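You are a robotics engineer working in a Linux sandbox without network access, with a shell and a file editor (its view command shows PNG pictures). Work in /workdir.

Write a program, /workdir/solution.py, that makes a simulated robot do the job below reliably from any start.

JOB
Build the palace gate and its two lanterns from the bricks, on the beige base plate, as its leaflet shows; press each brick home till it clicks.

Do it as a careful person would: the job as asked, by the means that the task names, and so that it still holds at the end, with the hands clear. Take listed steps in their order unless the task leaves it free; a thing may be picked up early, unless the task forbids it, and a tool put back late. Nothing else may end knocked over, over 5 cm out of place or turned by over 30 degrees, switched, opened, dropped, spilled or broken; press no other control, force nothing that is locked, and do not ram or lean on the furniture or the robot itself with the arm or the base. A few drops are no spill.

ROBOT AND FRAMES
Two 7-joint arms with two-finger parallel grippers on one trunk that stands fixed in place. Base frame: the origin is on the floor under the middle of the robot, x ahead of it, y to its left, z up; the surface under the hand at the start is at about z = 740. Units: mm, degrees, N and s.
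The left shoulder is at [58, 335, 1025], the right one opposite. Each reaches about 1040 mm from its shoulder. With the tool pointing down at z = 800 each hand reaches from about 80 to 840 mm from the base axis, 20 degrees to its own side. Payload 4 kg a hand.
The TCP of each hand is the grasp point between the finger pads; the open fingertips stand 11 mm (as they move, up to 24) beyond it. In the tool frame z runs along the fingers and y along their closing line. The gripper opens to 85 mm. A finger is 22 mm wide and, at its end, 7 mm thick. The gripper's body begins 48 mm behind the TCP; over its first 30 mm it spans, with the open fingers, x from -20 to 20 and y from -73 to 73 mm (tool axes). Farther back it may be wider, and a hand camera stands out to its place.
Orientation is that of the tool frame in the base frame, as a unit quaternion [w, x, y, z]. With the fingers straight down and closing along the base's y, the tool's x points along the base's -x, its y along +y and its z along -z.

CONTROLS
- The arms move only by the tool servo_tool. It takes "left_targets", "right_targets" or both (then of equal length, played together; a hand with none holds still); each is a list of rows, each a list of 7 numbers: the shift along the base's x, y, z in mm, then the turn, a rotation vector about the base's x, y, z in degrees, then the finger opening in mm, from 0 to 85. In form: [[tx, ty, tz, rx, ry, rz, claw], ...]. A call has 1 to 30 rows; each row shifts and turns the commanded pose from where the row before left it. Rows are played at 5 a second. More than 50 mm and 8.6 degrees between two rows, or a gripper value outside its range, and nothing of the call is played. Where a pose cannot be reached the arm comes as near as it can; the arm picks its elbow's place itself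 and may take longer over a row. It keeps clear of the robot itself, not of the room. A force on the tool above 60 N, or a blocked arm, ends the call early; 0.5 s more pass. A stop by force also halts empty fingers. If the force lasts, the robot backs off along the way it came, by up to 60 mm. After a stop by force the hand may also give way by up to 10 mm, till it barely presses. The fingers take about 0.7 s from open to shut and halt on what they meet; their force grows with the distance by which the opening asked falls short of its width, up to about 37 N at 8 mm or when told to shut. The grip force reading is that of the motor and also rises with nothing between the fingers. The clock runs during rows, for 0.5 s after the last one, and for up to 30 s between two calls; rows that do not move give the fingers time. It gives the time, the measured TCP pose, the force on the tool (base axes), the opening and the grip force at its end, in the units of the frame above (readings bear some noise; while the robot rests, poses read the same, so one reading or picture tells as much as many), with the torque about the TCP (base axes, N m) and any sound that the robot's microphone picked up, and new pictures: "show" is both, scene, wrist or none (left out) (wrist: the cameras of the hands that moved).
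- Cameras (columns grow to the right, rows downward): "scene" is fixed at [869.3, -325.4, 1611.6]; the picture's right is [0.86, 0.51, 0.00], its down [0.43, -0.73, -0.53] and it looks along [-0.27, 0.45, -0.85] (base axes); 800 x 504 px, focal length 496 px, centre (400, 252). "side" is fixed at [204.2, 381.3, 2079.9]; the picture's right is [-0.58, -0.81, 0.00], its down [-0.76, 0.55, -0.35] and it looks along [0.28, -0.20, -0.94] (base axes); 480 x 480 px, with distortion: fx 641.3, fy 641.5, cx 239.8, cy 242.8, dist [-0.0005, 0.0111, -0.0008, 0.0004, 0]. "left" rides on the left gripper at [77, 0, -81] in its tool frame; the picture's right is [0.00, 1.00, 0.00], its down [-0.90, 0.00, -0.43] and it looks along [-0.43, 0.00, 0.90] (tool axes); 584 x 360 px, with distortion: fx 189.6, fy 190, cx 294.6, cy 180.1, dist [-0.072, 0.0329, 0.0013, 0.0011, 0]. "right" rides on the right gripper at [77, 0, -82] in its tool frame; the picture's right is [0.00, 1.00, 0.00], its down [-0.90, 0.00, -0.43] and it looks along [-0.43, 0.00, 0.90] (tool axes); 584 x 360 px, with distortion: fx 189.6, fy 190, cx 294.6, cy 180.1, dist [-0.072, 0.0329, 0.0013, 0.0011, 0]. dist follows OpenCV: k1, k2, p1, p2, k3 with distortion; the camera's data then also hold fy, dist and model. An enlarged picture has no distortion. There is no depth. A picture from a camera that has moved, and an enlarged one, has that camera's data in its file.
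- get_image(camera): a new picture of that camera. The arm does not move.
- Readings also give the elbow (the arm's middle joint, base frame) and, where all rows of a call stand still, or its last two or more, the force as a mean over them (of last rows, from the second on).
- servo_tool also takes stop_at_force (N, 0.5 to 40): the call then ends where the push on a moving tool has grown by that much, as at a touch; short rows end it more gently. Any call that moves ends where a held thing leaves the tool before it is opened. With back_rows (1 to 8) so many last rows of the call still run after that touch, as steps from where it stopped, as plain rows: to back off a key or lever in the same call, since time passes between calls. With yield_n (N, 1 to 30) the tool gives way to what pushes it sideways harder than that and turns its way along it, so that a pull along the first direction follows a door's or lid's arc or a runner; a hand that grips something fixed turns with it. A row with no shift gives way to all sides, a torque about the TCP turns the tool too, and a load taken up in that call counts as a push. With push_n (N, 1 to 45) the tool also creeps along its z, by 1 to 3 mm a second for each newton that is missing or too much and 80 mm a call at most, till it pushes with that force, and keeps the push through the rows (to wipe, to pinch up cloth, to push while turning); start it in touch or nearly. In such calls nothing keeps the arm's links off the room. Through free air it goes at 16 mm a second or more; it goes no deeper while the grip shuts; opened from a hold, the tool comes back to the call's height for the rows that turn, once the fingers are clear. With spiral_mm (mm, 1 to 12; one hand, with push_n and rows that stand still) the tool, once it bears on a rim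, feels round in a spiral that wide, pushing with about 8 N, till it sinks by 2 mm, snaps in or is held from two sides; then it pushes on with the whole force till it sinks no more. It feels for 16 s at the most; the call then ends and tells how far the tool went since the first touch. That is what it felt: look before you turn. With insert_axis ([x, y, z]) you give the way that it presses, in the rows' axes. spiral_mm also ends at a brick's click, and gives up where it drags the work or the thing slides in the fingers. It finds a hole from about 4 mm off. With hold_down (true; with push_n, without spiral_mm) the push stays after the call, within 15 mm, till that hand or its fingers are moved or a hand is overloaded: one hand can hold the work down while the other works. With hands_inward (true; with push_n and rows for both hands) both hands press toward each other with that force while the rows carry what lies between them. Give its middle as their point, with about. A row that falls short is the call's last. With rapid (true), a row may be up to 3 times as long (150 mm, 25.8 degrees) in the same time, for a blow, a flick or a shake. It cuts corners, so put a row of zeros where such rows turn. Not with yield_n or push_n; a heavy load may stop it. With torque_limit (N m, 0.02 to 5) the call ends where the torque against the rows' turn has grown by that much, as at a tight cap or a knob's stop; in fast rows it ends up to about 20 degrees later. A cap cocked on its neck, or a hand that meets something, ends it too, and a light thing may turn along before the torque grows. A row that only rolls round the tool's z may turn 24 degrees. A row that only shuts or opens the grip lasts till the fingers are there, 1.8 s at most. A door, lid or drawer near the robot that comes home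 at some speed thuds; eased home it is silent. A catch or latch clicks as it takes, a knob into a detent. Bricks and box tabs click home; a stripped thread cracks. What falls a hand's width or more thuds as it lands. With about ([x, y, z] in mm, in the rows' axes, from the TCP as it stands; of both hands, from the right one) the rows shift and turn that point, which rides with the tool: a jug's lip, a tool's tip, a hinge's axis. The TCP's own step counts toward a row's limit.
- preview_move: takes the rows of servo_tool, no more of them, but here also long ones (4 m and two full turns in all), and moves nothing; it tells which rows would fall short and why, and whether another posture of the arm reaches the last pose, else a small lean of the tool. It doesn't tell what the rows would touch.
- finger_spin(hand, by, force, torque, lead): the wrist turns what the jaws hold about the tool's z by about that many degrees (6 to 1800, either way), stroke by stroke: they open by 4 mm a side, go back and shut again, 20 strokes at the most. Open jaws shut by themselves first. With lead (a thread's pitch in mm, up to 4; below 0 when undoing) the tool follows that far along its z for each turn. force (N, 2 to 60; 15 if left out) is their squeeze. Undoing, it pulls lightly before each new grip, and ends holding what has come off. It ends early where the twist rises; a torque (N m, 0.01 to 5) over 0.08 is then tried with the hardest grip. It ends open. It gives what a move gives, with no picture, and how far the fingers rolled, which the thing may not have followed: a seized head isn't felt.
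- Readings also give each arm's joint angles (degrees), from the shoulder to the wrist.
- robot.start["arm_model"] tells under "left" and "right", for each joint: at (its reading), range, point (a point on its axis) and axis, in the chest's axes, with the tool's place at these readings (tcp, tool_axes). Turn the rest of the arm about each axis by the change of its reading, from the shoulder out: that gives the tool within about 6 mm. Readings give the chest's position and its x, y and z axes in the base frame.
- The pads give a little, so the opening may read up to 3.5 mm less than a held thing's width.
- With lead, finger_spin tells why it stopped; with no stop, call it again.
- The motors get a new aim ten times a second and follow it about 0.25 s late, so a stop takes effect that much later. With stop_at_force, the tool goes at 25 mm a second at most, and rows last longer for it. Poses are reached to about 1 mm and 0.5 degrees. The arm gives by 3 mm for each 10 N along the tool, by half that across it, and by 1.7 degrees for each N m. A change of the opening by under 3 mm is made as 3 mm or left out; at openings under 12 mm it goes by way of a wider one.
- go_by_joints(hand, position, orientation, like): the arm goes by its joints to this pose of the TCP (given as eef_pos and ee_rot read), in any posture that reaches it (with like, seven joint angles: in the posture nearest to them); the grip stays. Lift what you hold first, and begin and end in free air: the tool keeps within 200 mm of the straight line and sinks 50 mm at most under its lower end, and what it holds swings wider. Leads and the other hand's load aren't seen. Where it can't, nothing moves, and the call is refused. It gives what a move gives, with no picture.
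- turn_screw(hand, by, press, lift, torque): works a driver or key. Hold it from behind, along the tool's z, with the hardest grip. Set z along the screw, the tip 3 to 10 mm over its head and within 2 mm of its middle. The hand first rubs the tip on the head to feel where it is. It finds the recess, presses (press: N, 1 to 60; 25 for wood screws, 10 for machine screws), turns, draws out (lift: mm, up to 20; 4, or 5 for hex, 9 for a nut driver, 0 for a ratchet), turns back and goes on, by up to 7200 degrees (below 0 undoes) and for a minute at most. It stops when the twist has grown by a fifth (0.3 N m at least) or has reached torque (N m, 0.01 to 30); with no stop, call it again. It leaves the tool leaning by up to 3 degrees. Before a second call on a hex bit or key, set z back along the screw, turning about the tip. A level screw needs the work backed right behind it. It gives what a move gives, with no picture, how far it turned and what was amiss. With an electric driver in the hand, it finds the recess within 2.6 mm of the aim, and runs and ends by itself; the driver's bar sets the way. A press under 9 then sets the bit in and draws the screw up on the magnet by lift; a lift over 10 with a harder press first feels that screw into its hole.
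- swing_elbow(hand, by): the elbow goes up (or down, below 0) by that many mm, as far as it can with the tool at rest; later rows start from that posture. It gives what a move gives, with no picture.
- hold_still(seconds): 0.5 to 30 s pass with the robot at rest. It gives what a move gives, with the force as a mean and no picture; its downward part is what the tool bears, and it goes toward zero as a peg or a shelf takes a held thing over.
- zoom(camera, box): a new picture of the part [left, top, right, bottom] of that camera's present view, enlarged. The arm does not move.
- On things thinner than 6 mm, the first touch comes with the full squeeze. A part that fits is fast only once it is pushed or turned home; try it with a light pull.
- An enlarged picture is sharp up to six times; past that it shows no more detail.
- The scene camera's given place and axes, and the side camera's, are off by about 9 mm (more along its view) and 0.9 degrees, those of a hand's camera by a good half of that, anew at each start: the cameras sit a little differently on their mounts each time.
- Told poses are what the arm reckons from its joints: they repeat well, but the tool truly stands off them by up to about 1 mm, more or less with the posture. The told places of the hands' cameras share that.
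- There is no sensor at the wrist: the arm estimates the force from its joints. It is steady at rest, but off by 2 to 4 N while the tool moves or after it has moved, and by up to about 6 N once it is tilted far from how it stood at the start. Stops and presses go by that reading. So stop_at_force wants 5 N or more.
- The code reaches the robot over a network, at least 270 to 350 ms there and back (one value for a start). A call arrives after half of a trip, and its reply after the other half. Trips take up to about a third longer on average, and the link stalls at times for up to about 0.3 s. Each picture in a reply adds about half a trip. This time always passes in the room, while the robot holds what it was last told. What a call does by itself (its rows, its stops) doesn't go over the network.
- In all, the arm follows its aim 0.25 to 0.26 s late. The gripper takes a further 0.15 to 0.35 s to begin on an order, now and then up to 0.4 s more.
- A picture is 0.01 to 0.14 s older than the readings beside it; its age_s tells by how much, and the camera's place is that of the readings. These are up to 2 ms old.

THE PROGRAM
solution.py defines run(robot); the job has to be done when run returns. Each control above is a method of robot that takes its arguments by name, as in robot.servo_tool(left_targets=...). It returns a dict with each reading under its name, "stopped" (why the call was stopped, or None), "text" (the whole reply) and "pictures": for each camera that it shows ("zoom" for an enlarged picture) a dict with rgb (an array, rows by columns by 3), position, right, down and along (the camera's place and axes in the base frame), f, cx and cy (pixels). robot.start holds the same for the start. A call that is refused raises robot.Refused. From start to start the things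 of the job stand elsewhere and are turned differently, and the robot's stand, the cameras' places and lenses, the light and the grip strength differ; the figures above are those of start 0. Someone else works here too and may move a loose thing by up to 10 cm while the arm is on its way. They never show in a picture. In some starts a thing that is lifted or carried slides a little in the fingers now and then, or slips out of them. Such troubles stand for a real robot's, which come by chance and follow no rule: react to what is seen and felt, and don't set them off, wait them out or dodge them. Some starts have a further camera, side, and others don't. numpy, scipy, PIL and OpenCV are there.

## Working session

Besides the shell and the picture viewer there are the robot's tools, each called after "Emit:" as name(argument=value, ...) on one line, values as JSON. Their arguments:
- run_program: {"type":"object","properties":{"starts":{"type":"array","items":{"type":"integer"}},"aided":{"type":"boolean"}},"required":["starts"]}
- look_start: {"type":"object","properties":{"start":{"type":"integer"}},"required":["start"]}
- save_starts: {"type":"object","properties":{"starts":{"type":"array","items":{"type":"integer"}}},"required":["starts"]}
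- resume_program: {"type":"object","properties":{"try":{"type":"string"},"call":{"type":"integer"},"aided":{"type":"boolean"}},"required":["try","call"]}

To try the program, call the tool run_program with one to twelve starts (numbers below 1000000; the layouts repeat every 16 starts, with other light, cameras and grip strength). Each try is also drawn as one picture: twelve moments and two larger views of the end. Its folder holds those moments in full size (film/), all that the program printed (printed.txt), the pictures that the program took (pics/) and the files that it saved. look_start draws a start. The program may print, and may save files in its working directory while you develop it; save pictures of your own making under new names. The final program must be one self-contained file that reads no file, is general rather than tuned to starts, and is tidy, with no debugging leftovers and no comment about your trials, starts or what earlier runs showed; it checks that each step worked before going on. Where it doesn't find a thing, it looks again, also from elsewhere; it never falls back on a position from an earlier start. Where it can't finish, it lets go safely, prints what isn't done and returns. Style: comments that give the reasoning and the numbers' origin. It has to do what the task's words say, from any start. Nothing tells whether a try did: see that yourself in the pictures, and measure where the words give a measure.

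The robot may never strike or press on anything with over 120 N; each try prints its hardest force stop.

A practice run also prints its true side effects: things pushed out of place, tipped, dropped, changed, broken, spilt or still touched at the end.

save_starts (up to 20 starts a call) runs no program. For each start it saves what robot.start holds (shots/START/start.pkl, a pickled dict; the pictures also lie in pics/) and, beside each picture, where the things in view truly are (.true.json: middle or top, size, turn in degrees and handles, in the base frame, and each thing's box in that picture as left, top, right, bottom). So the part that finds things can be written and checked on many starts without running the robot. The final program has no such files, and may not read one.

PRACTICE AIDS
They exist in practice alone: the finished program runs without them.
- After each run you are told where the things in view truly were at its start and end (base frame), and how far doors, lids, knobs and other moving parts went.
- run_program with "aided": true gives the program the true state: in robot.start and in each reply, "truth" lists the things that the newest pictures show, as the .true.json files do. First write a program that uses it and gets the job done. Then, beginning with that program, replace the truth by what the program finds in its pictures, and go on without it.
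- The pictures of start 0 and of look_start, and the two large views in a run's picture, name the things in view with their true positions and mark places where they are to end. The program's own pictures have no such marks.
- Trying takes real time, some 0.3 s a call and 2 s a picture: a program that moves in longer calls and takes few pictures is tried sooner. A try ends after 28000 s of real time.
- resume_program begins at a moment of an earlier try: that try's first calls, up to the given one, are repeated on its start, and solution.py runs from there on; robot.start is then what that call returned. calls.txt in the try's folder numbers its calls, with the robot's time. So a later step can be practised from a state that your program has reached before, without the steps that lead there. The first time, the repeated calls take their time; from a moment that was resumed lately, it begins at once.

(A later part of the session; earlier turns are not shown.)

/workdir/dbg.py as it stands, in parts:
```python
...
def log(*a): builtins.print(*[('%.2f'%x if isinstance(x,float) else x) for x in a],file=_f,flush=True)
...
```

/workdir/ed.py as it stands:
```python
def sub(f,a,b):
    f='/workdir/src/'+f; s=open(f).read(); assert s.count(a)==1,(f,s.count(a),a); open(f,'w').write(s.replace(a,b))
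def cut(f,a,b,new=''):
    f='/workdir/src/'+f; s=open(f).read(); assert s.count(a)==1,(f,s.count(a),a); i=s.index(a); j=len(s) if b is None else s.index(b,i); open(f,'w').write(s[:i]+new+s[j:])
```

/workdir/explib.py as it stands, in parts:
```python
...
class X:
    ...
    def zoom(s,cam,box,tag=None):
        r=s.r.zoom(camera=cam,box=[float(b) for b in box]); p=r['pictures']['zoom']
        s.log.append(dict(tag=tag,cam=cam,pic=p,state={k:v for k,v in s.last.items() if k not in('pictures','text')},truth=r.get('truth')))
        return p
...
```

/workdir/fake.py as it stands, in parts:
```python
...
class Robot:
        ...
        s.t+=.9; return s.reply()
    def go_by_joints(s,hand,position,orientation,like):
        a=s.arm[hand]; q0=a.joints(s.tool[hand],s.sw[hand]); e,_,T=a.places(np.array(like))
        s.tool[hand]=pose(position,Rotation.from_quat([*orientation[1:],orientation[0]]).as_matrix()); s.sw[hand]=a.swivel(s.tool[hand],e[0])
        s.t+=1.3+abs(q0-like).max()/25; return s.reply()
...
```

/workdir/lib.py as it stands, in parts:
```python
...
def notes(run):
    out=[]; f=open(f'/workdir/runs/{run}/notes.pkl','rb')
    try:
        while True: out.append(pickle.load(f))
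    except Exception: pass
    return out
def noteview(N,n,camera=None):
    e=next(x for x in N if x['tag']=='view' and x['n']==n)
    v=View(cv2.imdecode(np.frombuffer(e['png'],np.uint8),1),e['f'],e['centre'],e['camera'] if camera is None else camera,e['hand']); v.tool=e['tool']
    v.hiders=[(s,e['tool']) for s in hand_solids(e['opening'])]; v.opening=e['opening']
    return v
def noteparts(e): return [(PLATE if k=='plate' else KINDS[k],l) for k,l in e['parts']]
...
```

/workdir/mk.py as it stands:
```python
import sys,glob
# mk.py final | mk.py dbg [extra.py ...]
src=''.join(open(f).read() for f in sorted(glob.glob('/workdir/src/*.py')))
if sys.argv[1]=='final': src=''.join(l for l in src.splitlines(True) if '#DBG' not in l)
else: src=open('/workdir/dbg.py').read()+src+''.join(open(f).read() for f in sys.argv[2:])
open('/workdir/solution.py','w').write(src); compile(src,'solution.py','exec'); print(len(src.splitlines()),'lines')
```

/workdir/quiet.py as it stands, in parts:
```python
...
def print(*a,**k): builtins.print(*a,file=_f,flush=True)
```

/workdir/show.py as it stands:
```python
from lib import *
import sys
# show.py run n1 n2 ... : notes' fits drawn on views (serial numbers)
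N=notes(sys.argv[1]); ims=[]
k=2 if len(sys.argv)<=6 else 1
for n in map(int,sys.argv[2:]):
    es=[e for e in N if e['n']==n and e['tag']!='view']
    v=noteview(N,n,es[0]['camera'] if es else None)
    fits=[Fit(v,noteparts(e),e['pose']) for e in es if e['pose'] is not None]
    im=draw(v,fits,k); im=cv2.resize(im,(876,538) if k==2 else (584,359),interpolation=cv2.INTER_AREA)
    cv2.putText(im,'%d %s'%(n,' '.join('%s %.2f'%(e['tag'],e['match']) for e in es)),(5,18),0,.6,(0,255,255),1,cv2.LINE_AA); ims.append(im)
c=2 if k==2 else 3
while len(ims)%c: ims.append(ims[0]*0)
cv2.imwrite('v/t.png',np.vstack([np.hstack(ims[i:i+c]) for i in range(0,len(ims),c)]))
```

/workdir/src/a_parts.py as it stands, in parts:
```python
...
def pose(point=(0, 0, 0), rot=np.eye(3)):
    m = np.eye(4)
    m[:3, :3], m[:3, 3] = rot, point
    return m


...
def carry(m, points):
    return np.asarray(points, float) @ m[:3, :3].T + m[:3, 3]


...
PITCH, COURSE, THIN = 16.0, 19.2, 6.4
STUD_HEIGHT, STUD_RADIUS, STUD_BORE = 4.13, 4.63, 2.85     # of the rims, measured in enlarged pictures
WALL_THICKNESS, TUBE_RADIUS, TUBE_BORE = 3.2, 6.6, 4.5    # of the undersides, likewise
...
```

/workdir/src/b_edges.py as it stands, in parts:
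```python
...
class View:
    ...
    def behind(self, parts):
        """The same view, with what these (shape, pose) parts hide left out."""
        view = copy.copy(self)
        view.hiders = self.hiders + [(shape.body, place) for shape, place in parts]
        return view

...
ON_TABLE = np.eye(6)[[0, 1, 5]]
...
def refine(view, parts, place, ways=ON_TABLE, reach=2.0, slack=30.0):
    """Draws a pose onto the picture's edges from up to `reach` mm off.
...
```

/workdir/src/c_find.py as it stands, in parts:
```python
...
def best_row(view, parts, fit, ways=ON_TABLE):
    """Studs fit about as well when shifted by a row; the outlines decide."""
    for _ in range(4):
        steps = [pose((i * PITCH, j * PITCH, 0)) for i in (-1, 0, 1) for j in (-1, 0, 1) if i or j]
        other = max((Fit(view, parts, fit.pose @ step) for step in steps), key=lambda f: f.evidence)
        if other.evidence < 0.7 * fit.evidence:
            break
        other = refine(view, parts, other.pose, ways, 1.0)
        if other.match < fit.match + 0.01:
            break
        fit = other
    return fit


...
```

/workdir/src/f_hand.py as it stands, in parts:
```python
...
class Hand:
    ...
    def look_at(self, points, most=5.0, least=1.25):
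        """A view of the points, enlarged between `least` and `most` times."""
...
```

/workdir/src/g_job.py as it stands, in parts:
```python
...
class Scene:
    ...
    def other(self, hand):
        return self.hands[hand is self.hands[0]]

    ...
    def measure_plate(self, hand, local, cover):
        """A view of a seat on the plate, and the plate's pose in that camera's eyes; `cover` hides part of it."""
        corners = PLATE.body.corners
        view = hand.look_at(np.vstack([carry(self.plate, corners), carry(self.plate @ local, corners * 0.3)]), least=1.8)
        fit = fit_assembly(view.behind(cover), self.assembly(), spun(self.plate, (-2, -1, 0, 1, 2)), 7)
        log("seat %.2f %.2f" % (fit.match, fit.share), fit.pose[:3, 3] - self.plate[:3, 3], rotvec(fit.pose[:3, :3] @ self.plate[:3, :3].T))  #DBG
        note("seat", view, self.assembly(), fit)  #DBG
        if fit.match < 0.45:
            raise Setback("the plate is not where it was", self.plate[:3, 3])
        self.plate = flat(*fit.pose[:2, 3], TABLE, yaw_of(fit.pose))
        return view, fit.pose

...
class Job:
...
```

View /workdir/v/t.png

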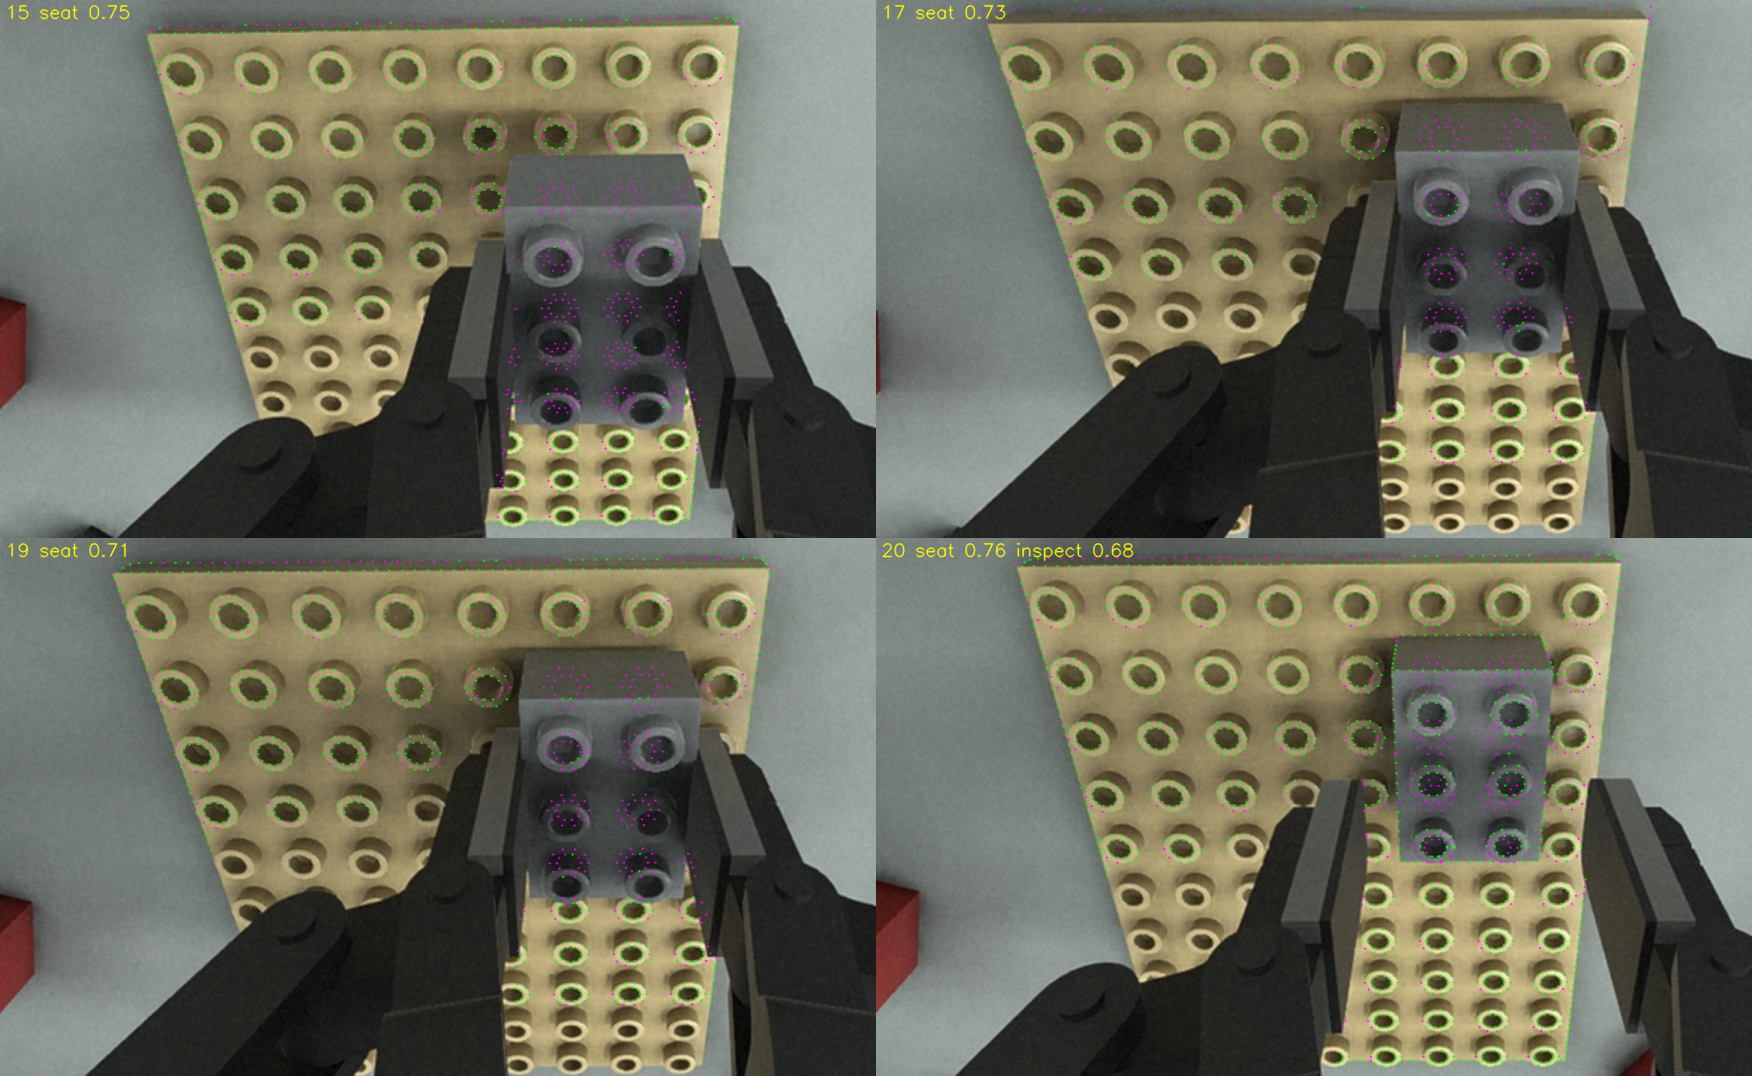

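```bash
cd /workdir && cat > trow.py <<'EOF'
from lib import *
import sys
rows=[]
for run in sys.argv[1:]:
    N=notes(run); held=None
    S=[]
    for e in N:
        if e['tag']=='held': held=e
        if e['tag']=='seat' and e['pose'] is not None: S.append((e,held))
    for e,held in S[:6]+S[6::4]:
        v=noteview(N,e['n'],e['camera'])
        if held is not None and held['n']==e['n']-1: v=v.behind([(noteparts(held)[0][0],held['pose'])])
        parts=noteparts(e); f=refine(v,parts,e['pose'],ON_TABLE,1.0)
        steps=[pose((i*PITCH,j*PITCH,0)) for i in (-1,0,1) for j in (-1,0,1) if i or j]
        o=[refine(v,parts,f.pose@s,ON_TABLE,1.0) for s in steps]
        de=f.evidence-max(x.evidence for x in o); dm=f.match-max(x.match for x in o)
        rows.append((de,dm,f.evidence,f.share,len(parts)))
        if de<15 or dm<0.01: print(run,e['n'],len(parts),'ev %.0f de %.1f dm %.3f share %.2f'%(f.evidence,de,dm,f.share))
r=np.array(rows); print(len(r),np.quantile(r[:,0],[0,.05,.5]),np.quantile(r[:,1],[0,.05,.5]))
EOF
time python3 trow.py 015_start1 015_start3 015_start4 015_start5 015_start6 015_start7 015_start10 017_start8 017_start12 017_start9 017_start14
```

```text
015_start1 17 1 ev 573 de -0.5 dm -0.000 share 0.68
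015_start1 19 1 ev 555 de 0.8 dm 0.000 share 0.67
015_start3 15 1 ev 381 de 64.5 dm -0.003 share 0.54
015_start3 17 1 ev 328 de 61.7 dm 0.010 share 0.51
015_start5 17 1 ev 296 de 41.6 dm -0.013 share 0.36
015_start5 19 1 ev 290 de 42.8 dm 0.005 share 0.35
015_start6 17 1 ev 581 de -1.3 dm -0.001 share 0.64
015_start6 19 1 ev 567 de -4.5 dm -0.003 share 0.62
015_start7 19 1 ev 326 de 44.8 dm -0.013 share 0.37
017_start8 17 1 ev 257 de -23.7 dm 0.005 share 0.36
017_start12 17 1 ev 236 de -33.6 dm -0.007 share 0.30
017_start9 15 1 ev 806 de 21.1 dm 0.010 share 0.79
017_start9 17 1 ev 573 de -6.4 dm -0.005 share 0.62
017_start9 18 1 ev 739 de 18.8 dm 0.010 share 0.86
017_start14 25 2 ev 455 de 66.9 dm 0.009 share 0.54
168 [-33.62  25.33 134.88] [-0.01  0.    0.09]
real	1m3.600s
user	1m1.470s
sys	0m0.499s
```

```bash
cd /workdir && python3 show.py 017_start9 15 17 18 && cp v/t.png v/t2.png
```

```text
(no output)
```

View /workdir/v/t.png

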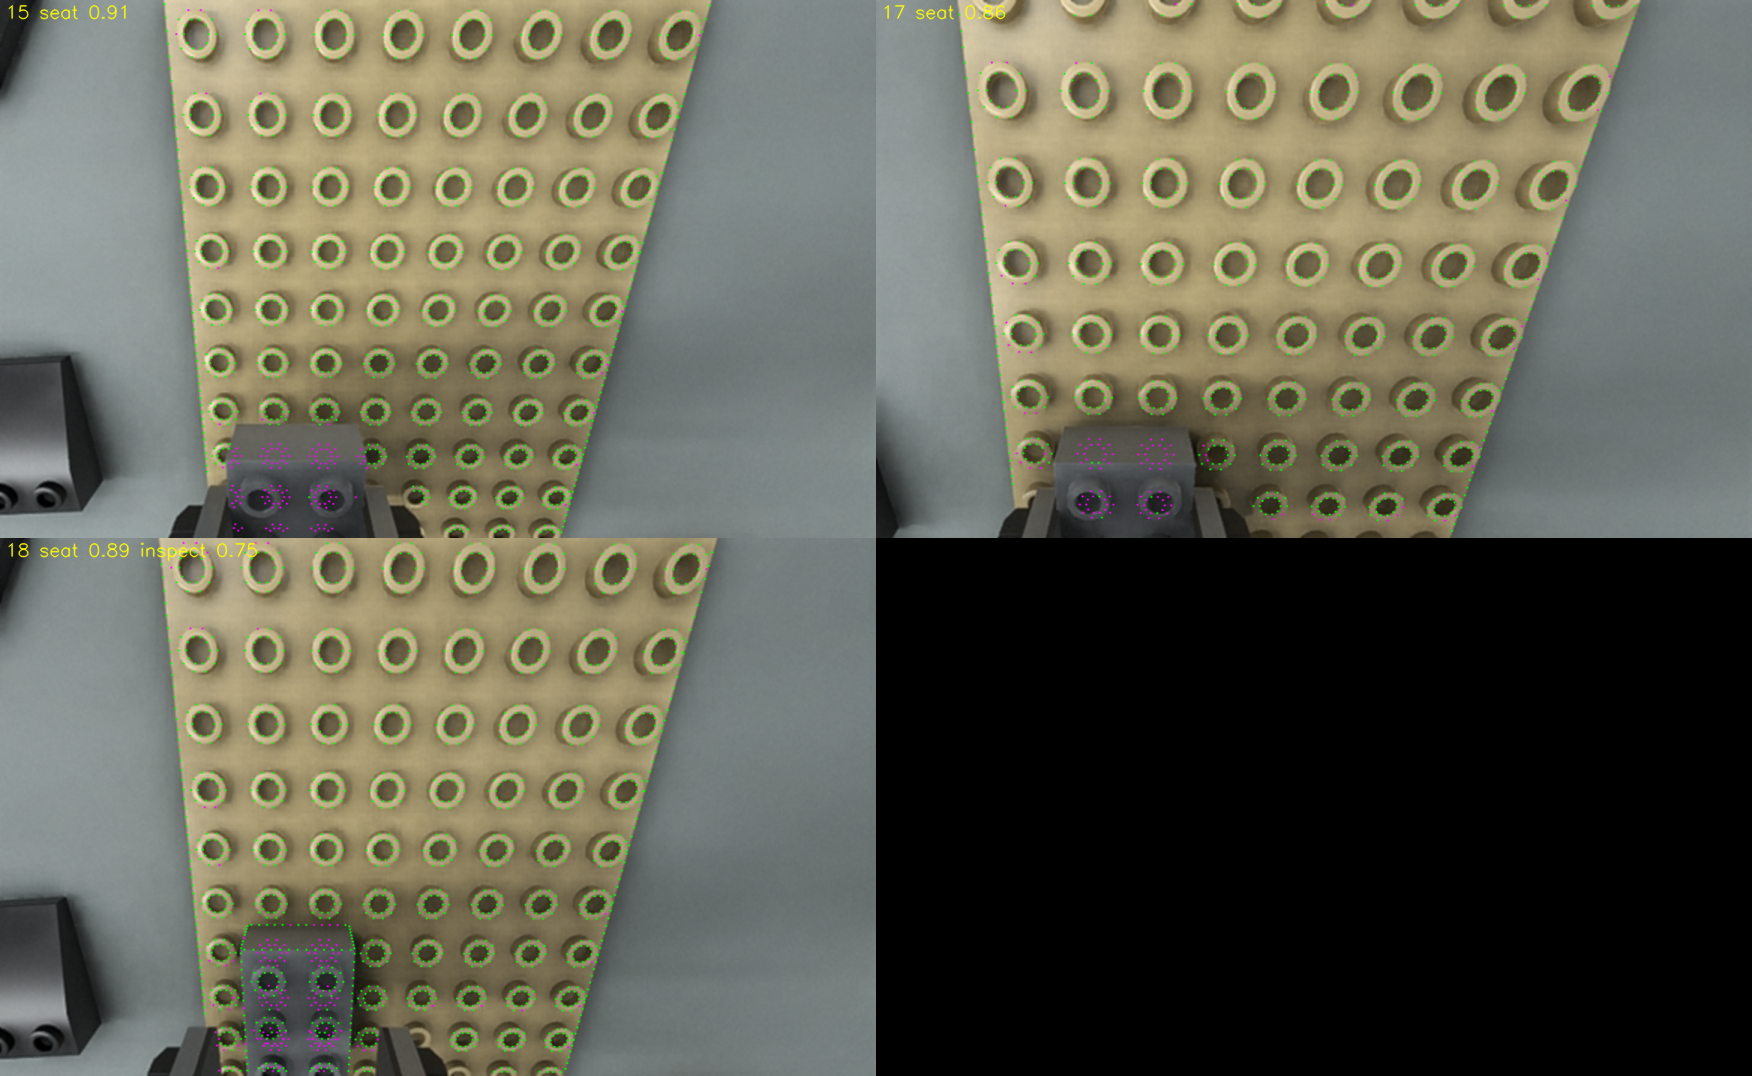

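```bash
cd /workdir && cat > /tmp/e1.py <<'EOF'
from ed import *
sub('c_find.py','''        if other.match < fit.match + 0.01:
            break
''','''        if other.evidence < fit.evidence + 12:      # with both its ends out of sight, any row is as good
            break
''')
sub('g_job.py','''        view = hand.look_at(np.vstack([carry(self.plate, corners), carry(self.plate @ local, corners * 0.3)]), least=1.8)
''','''        points = np.vstack([carry(self.plate, corners), carry(self.plate @ local, corners * 0.3)])
        view = hand.look_at(points, least=1.8 if self.built else 1.25)     # on the bare plate only its ends tell the row
''')
EOF
PYTHONPATH=. python3 /tmp/e1.py; time python3 t7.py 2>&1 | tail -20
```

```text
0 patch [ 1.3 -2.6] 2 cal 6  leaf (array([881., 183.]), 13) wall (543.0, -1) {} q 0.51 err [4.1 1.3] t 2 10
1 patch [-1.6  3.7] 2 cal 6  leaf (array([884., 123.]), 14) wall (495.0, -1) {} q 0.68 err [4.4 0.9] t 2 9
2 patch [3.7 1.3] 2 cal 6  leaf (array([857.,  54.]), 3) wall (498.0, -1) {} q 0.68 err [3.1 1. ] t 1 6
3 patch [-2.4  1. ] 1 cal 6  leaf (array([761., 141.]), -8) wall (495.0, -1) {} q 0.56 err [1.8 0.5] t 1 4
4 patch [-1.9  6.3] 2 cal 6  leaf (array([884.,  87.]), -16) wall (498.0, -1) {} q 0.68 err [2.5 0.7] t 1 9
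5 patch [2.8 0.8] 2 cal 6  leaf (array([869., 225.]), 2) wall (546.0, -1) {} q 0.60 err [3.  0.6] t 1 12
6 patch [4.8 2.6] 2 cal 6  leaf (array([881.,  60.]), -4) wall (495.0, -1) {} q 0.71 err [3.3 1. ] t 1 10
7 patch [-1.7 -2.9] 2 cal 6  leaf (array([887., 159.]), -10) wall (495.0, -1) {} q 0.64 err [4.7 0.9] t 1 6
8 patch [-4.2 -1.9] 2 cal 6  leaf (array([806., 237.]), -2) wall False {} q 0.53 err [3.  0.7] t 1 5
9 patch [4. 0.] 2 cal 6  leaf (array([875., 165.]), -8) wall (498.0, -2) {} q 0.48 err [2.8 0.6] t 1 7
10 patch [ 3.8 -6.3] 2 cal 6  leaf (array([761., 108.]), 5) wall (495.0, 0) {} q 0.58 err [4.6 1.8] t 1 5
11 patch [ 2.  -1.5] 2 cal 6  leaf (array([788., 189.]), -7) wall (543.0, 0) {} q 0.75 err [3.  1.1] t 1 5
12 patch [3.1 4.7] 2 cal 6  leaf (array([827., -15.]), 10) wall (495.0, 0) {} q 0.64 err [3.  1.2] t 1 5
13 patch [-1.  -6.9] 2 cal 6  leaf (array([845.,  72.]), -16) wall (546.0, -1) {} q 0.69 err [3.1 0.6] t 1 6
14 patch [2. 2.] 3 cal 6  leaf (array([752., -57.]), 17) wall (543.0, -1) {} q 0.66 err [3.3 1. ] t 1 4
15 patch [ 0.2 -2.3] 2 cal 6  leaf (array([890., 135.]), -7) wall (495.0, -1) {} q 0.49 err [2.4 0.9] t 1 6
real	2m20.303s
user	2m33.847s
sys	0m0.519s
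```

View /workdir/start0/pics/000_scene.png

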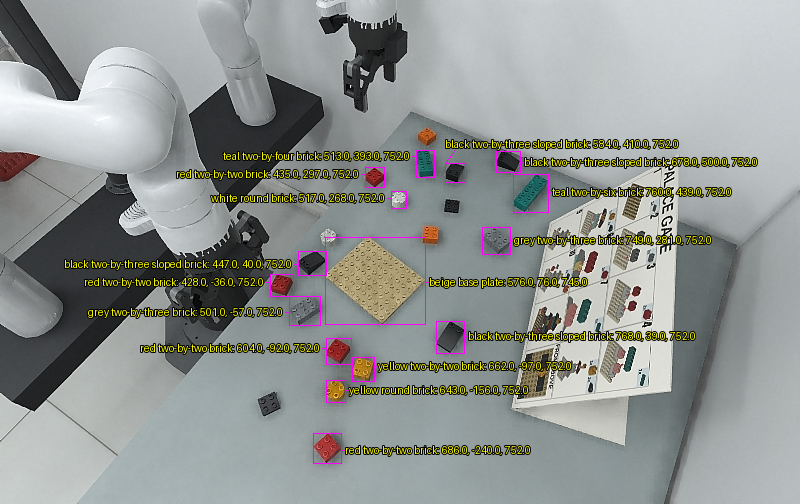

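```bash
cd /workdir && ls -t . | head -80 | tr '\n' ' '; echo; ls v | tr '\n' ' '; echo; ls runs | tr '\n' ' '; ls shots | tr '\n' ' '; ls shots/3 shots/3/pics; cat dbg.py
```

```text
NOTES.md v trow.py ev.sh runs solution.py exp_loop.py o1.txt o2.txt t7.py fake.py lib.py dbg.py tg.py tf.py tu.py data ed.py t11.py dsheet.py exp_drop.py t10.py th1.txt th2.txt th.py creep.py cm2.py st.py src_015 cm.py tr.py offs.py home3.py bundle.py home2.py home.py pm.py exp_probe.py exp_hyst.py show.py src mk.py exp_press.py t9.py t8.py t6.py t5.py t4.py t3.py t2.py t1.py sheet.py t.py quiet.py e4.py e3.py explib.py hb.py e2.py e1.py shots leaf.py pics start0 
a.png b.png leaf.png leafA.png leafB.png leafC.png leafD.png scene0.png scene1.png scene2.png scene3.png t.png t1.png t2.png 
002_start14 003_start14 004_start14 006_start13 007_start0 008_start0 009_start1 009_start14 009_start8 009_start9 010_start0 010_start10 010_start11 010_start12 010_start13 010_start15 010_start2 010_start3 010_start4 010_start5 010_start6 010_start7 011_start6 012_start10 012_start6 013_start6 014_start10 014_start3 014_start6 015_start1 015_start10 015_start2 015_start3 015_start4 015_start5 015_start6 015_start7 016_start11 016_start12 016_start13 016_start14 016_start8 016_start9 017_start12 017_start14 017_start8 017_start9 0 1 10 1001 11 12 13 14 15 16 17 2 25 3 4 41 5 5012 6 7 8 9 shots/3:
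pics
start.pkl

shots/3/pics:
000_left.json
000_left.png
000_left.true.json
000_right.json
000_right.png
000_right.true.json
000_scene.json
000_scene.png
000_scene.true.json
000_side.json
000_side.png
000_side.true.json
import builtins,pickle,re,time as _time
import numpy as np
_f=open('log.txt','w'); _n=open('notes.pkl','wb'); _views=[0]
np.set_printoptions(precision=2,suppress=True,linewidth=200,legacy='1.25')
def log(*a): builtins.print(*[('%.2f'%x if isinstance(x,float) else x) for x in a],file=_f,flush=True)
def keep_view(view,tool,opening):
    view.serial=_views[0]; _views[0]+=1
    png=cv2.imencode('.png',np.clip(view.rgb,0,255).astype(np.uint8),[cv2.IMWRITE_PNG_COMPRESSION,1])[1].tobytes()
    pickle.dump(dict(tag='view',n=view.serial,png=png,f=view.f,centre=view.centre,camera=view.camera,hand=view.hand,tool=tool,opening=opening),_n); _n.flush()
    log('    view',view.serial)
def note(tag,view,parts,fit,**k):
    names={id(s):k for k,s in KINDS.items()}; names[id(PLATE)]='plate'
    pickle.dump(dict(tag=tag,n=view.serial,camera=view.camera,parts=[(names[id(s)],l) for s,l in parts],pose=fit.pose if fit else None,match=fit.match if fit else 0,**k),_n); _n.flush()
```

```bash
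cd /workdir && cat leaf.py | head -30; python3 -c "
from PIL import Image
for n in ['leaf','leafA','leafB','leafC','leafD']: print(n,Image.open(f'v/{n}.png').size)"; df -h /workdir | tail -1; du -sh runs
```

```text
import cv2,json,numpy as np,glob
j=json.load(open('runs/003_start14/pics/001_zoom.json'))
# corners in 001_zoom
c=np.array([[264,19],[637,213],[447,497],[166,283]],float)
n=(c-[j['cx'],j['cy']])/j['f']
W,H=2520,1782
Hn=cv2.getPerspectiveTransform(n.astype('f'),np.array([[0,0],[W,0],[W,H],[0,H]],'f'))
out=np.zeros((H,W,3),np.uint8); best=np.zeros((H,W))
for f in sorted(glob.glob('runs/004_start14/pics/*zoom.png')):
    j=json.load(open(f[:-3]+'json')); im=cv2.imread(f)
    K=np.array([[1/j['f'],0,-j['cx']/j['f']],[0,1/j['f'],-j['cy']/j['f']],[0,0,1]])
    w=cv2.warpPerspective(im,Hn@K,(W,H),flags=cv2.INTER_CUBIC)
    yy,xx=np.mgrid[:im.shape[0],:im.shape[1]]
    m=cv2.warpPerspective((np.minimum(np.minimum(xx,799-xx),np.minimum(yy,503-yy))+1).astype('f'),Hn@K,(W,H))
    out[m>best]=w[m>best]; best=np.maximum(best,m)
cv2.imwrite('v/leaf.png',out)
cv2.imwrite('v/leafA.png',out[150:1250,:1300]);cv2.imwrite('v/leafB.png',out[150:1250,1220:]);cv2.imwrite('v/leafC.png',out[1200:,:1300]);cv2.imwrite('v/leafD.png',out[1200:,1220:])
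leaf (2520, 1782)
leafA (1300, 1100)
leafB (1300, 1100)
leafC (1300, 582)
leafD (1300, 582)
/dev/vda        252G  4.4G   77G   6% /
2.5G	runs
```

View /workdir/v/leaf.png

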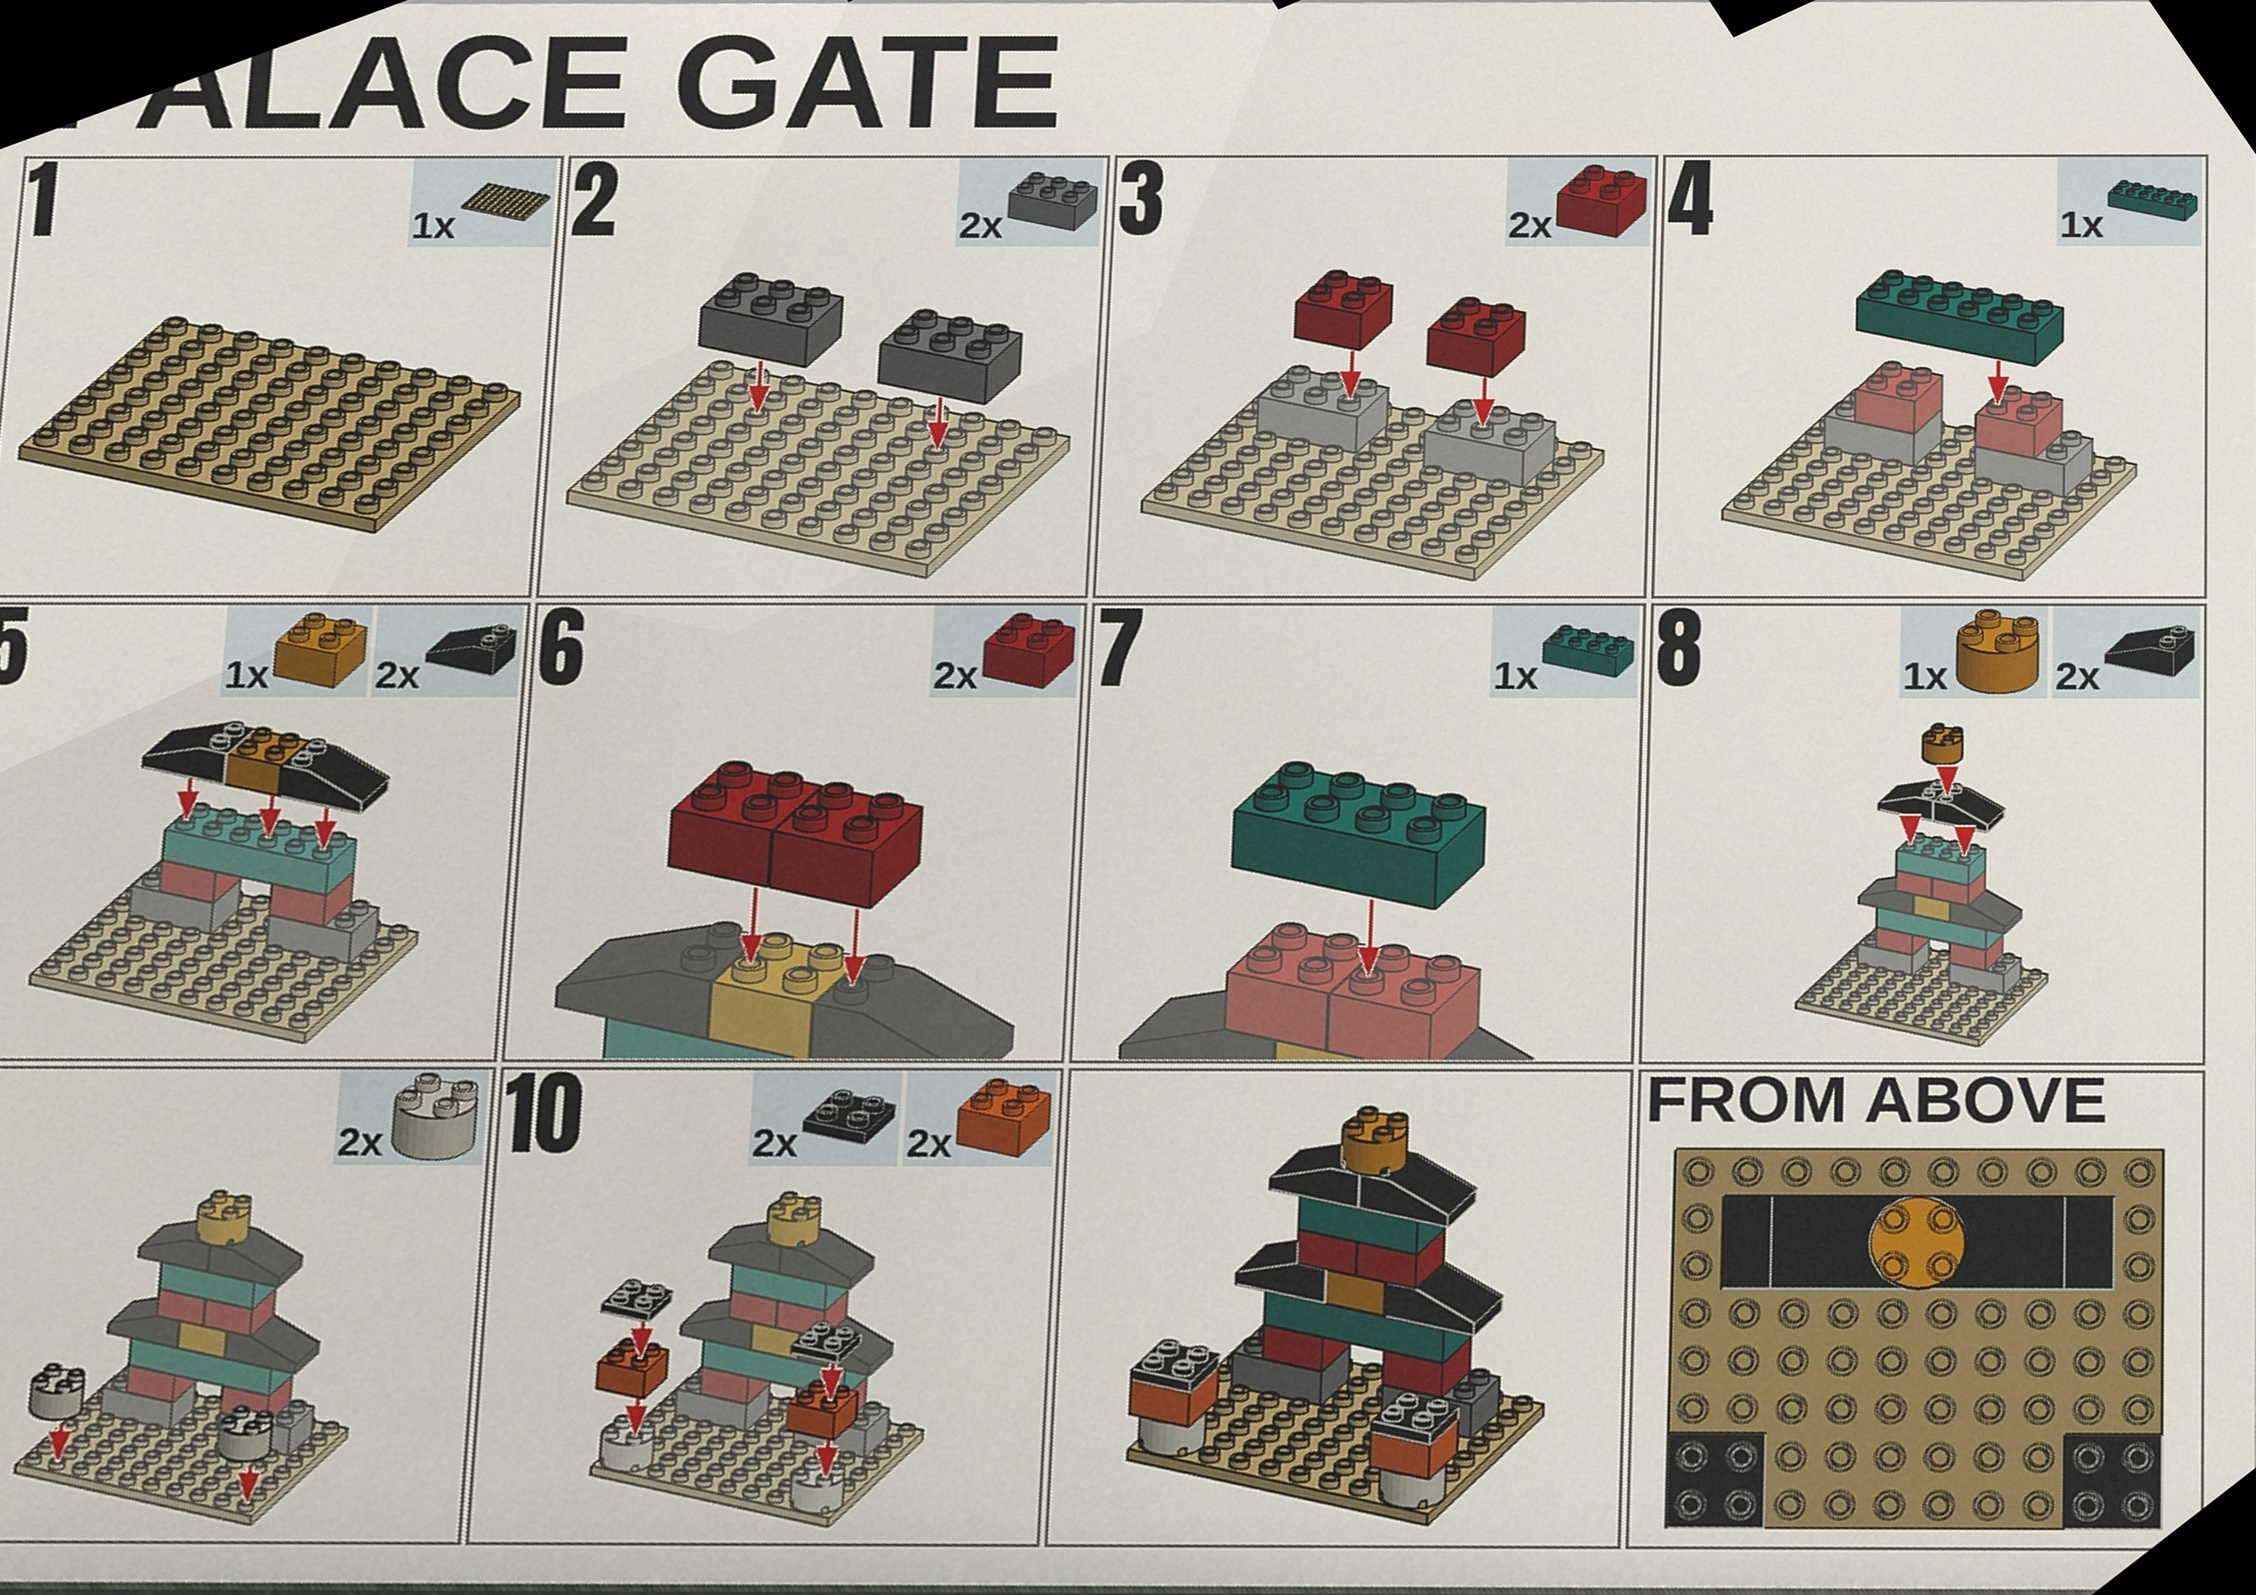

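```bash
cd /workdir && cat > exp_leaf.py <<'EOF'


_clear = Job.clear_hands
def clear_and_read(self):
    _clear(self)
    try:
        scene = self.scene
        leaf = scene.fixtures[0][1]
        hand = scene.hands[1]
        pts = carry(leaf, [(0, -210, 0), (0, 210, 0), (102, -210, 280), (102, 210, 280)])
        cam = hand.robot.start["pictures"]["scene"]
        R = np.stack([cam["right"], cam["down"], cam["along"]], 1)
        loc = (pts - cam["position"]) @ R
        px = loc[:, :2] / loc[:, 2:] * cam["f"] + (cam["cx"], cam["cy"])
        size = np.array(cam["rgb"].shape[1::-1])
        lo, hi = np.clip(px.min(0) - 10, 0, size - 50), np.clip(px.max(0) + 10, 50, size)
        z = hand.robot.zoom(camera="scene", box=[float(v) for v in (*lo, *hi)])["pictures"]["zoom"]
        pickle.dump(dict(pic=z, leaf=leaf), open("leaf.pkl", "wb"))
    except Exception as e:
        log("LEAF failed", repr(e))
Job.clear_hands = clear_and_read
EOF
python3 mk.py dbg exp_leaf.py && cp -r src src_018
```

```text
2201 lines
```

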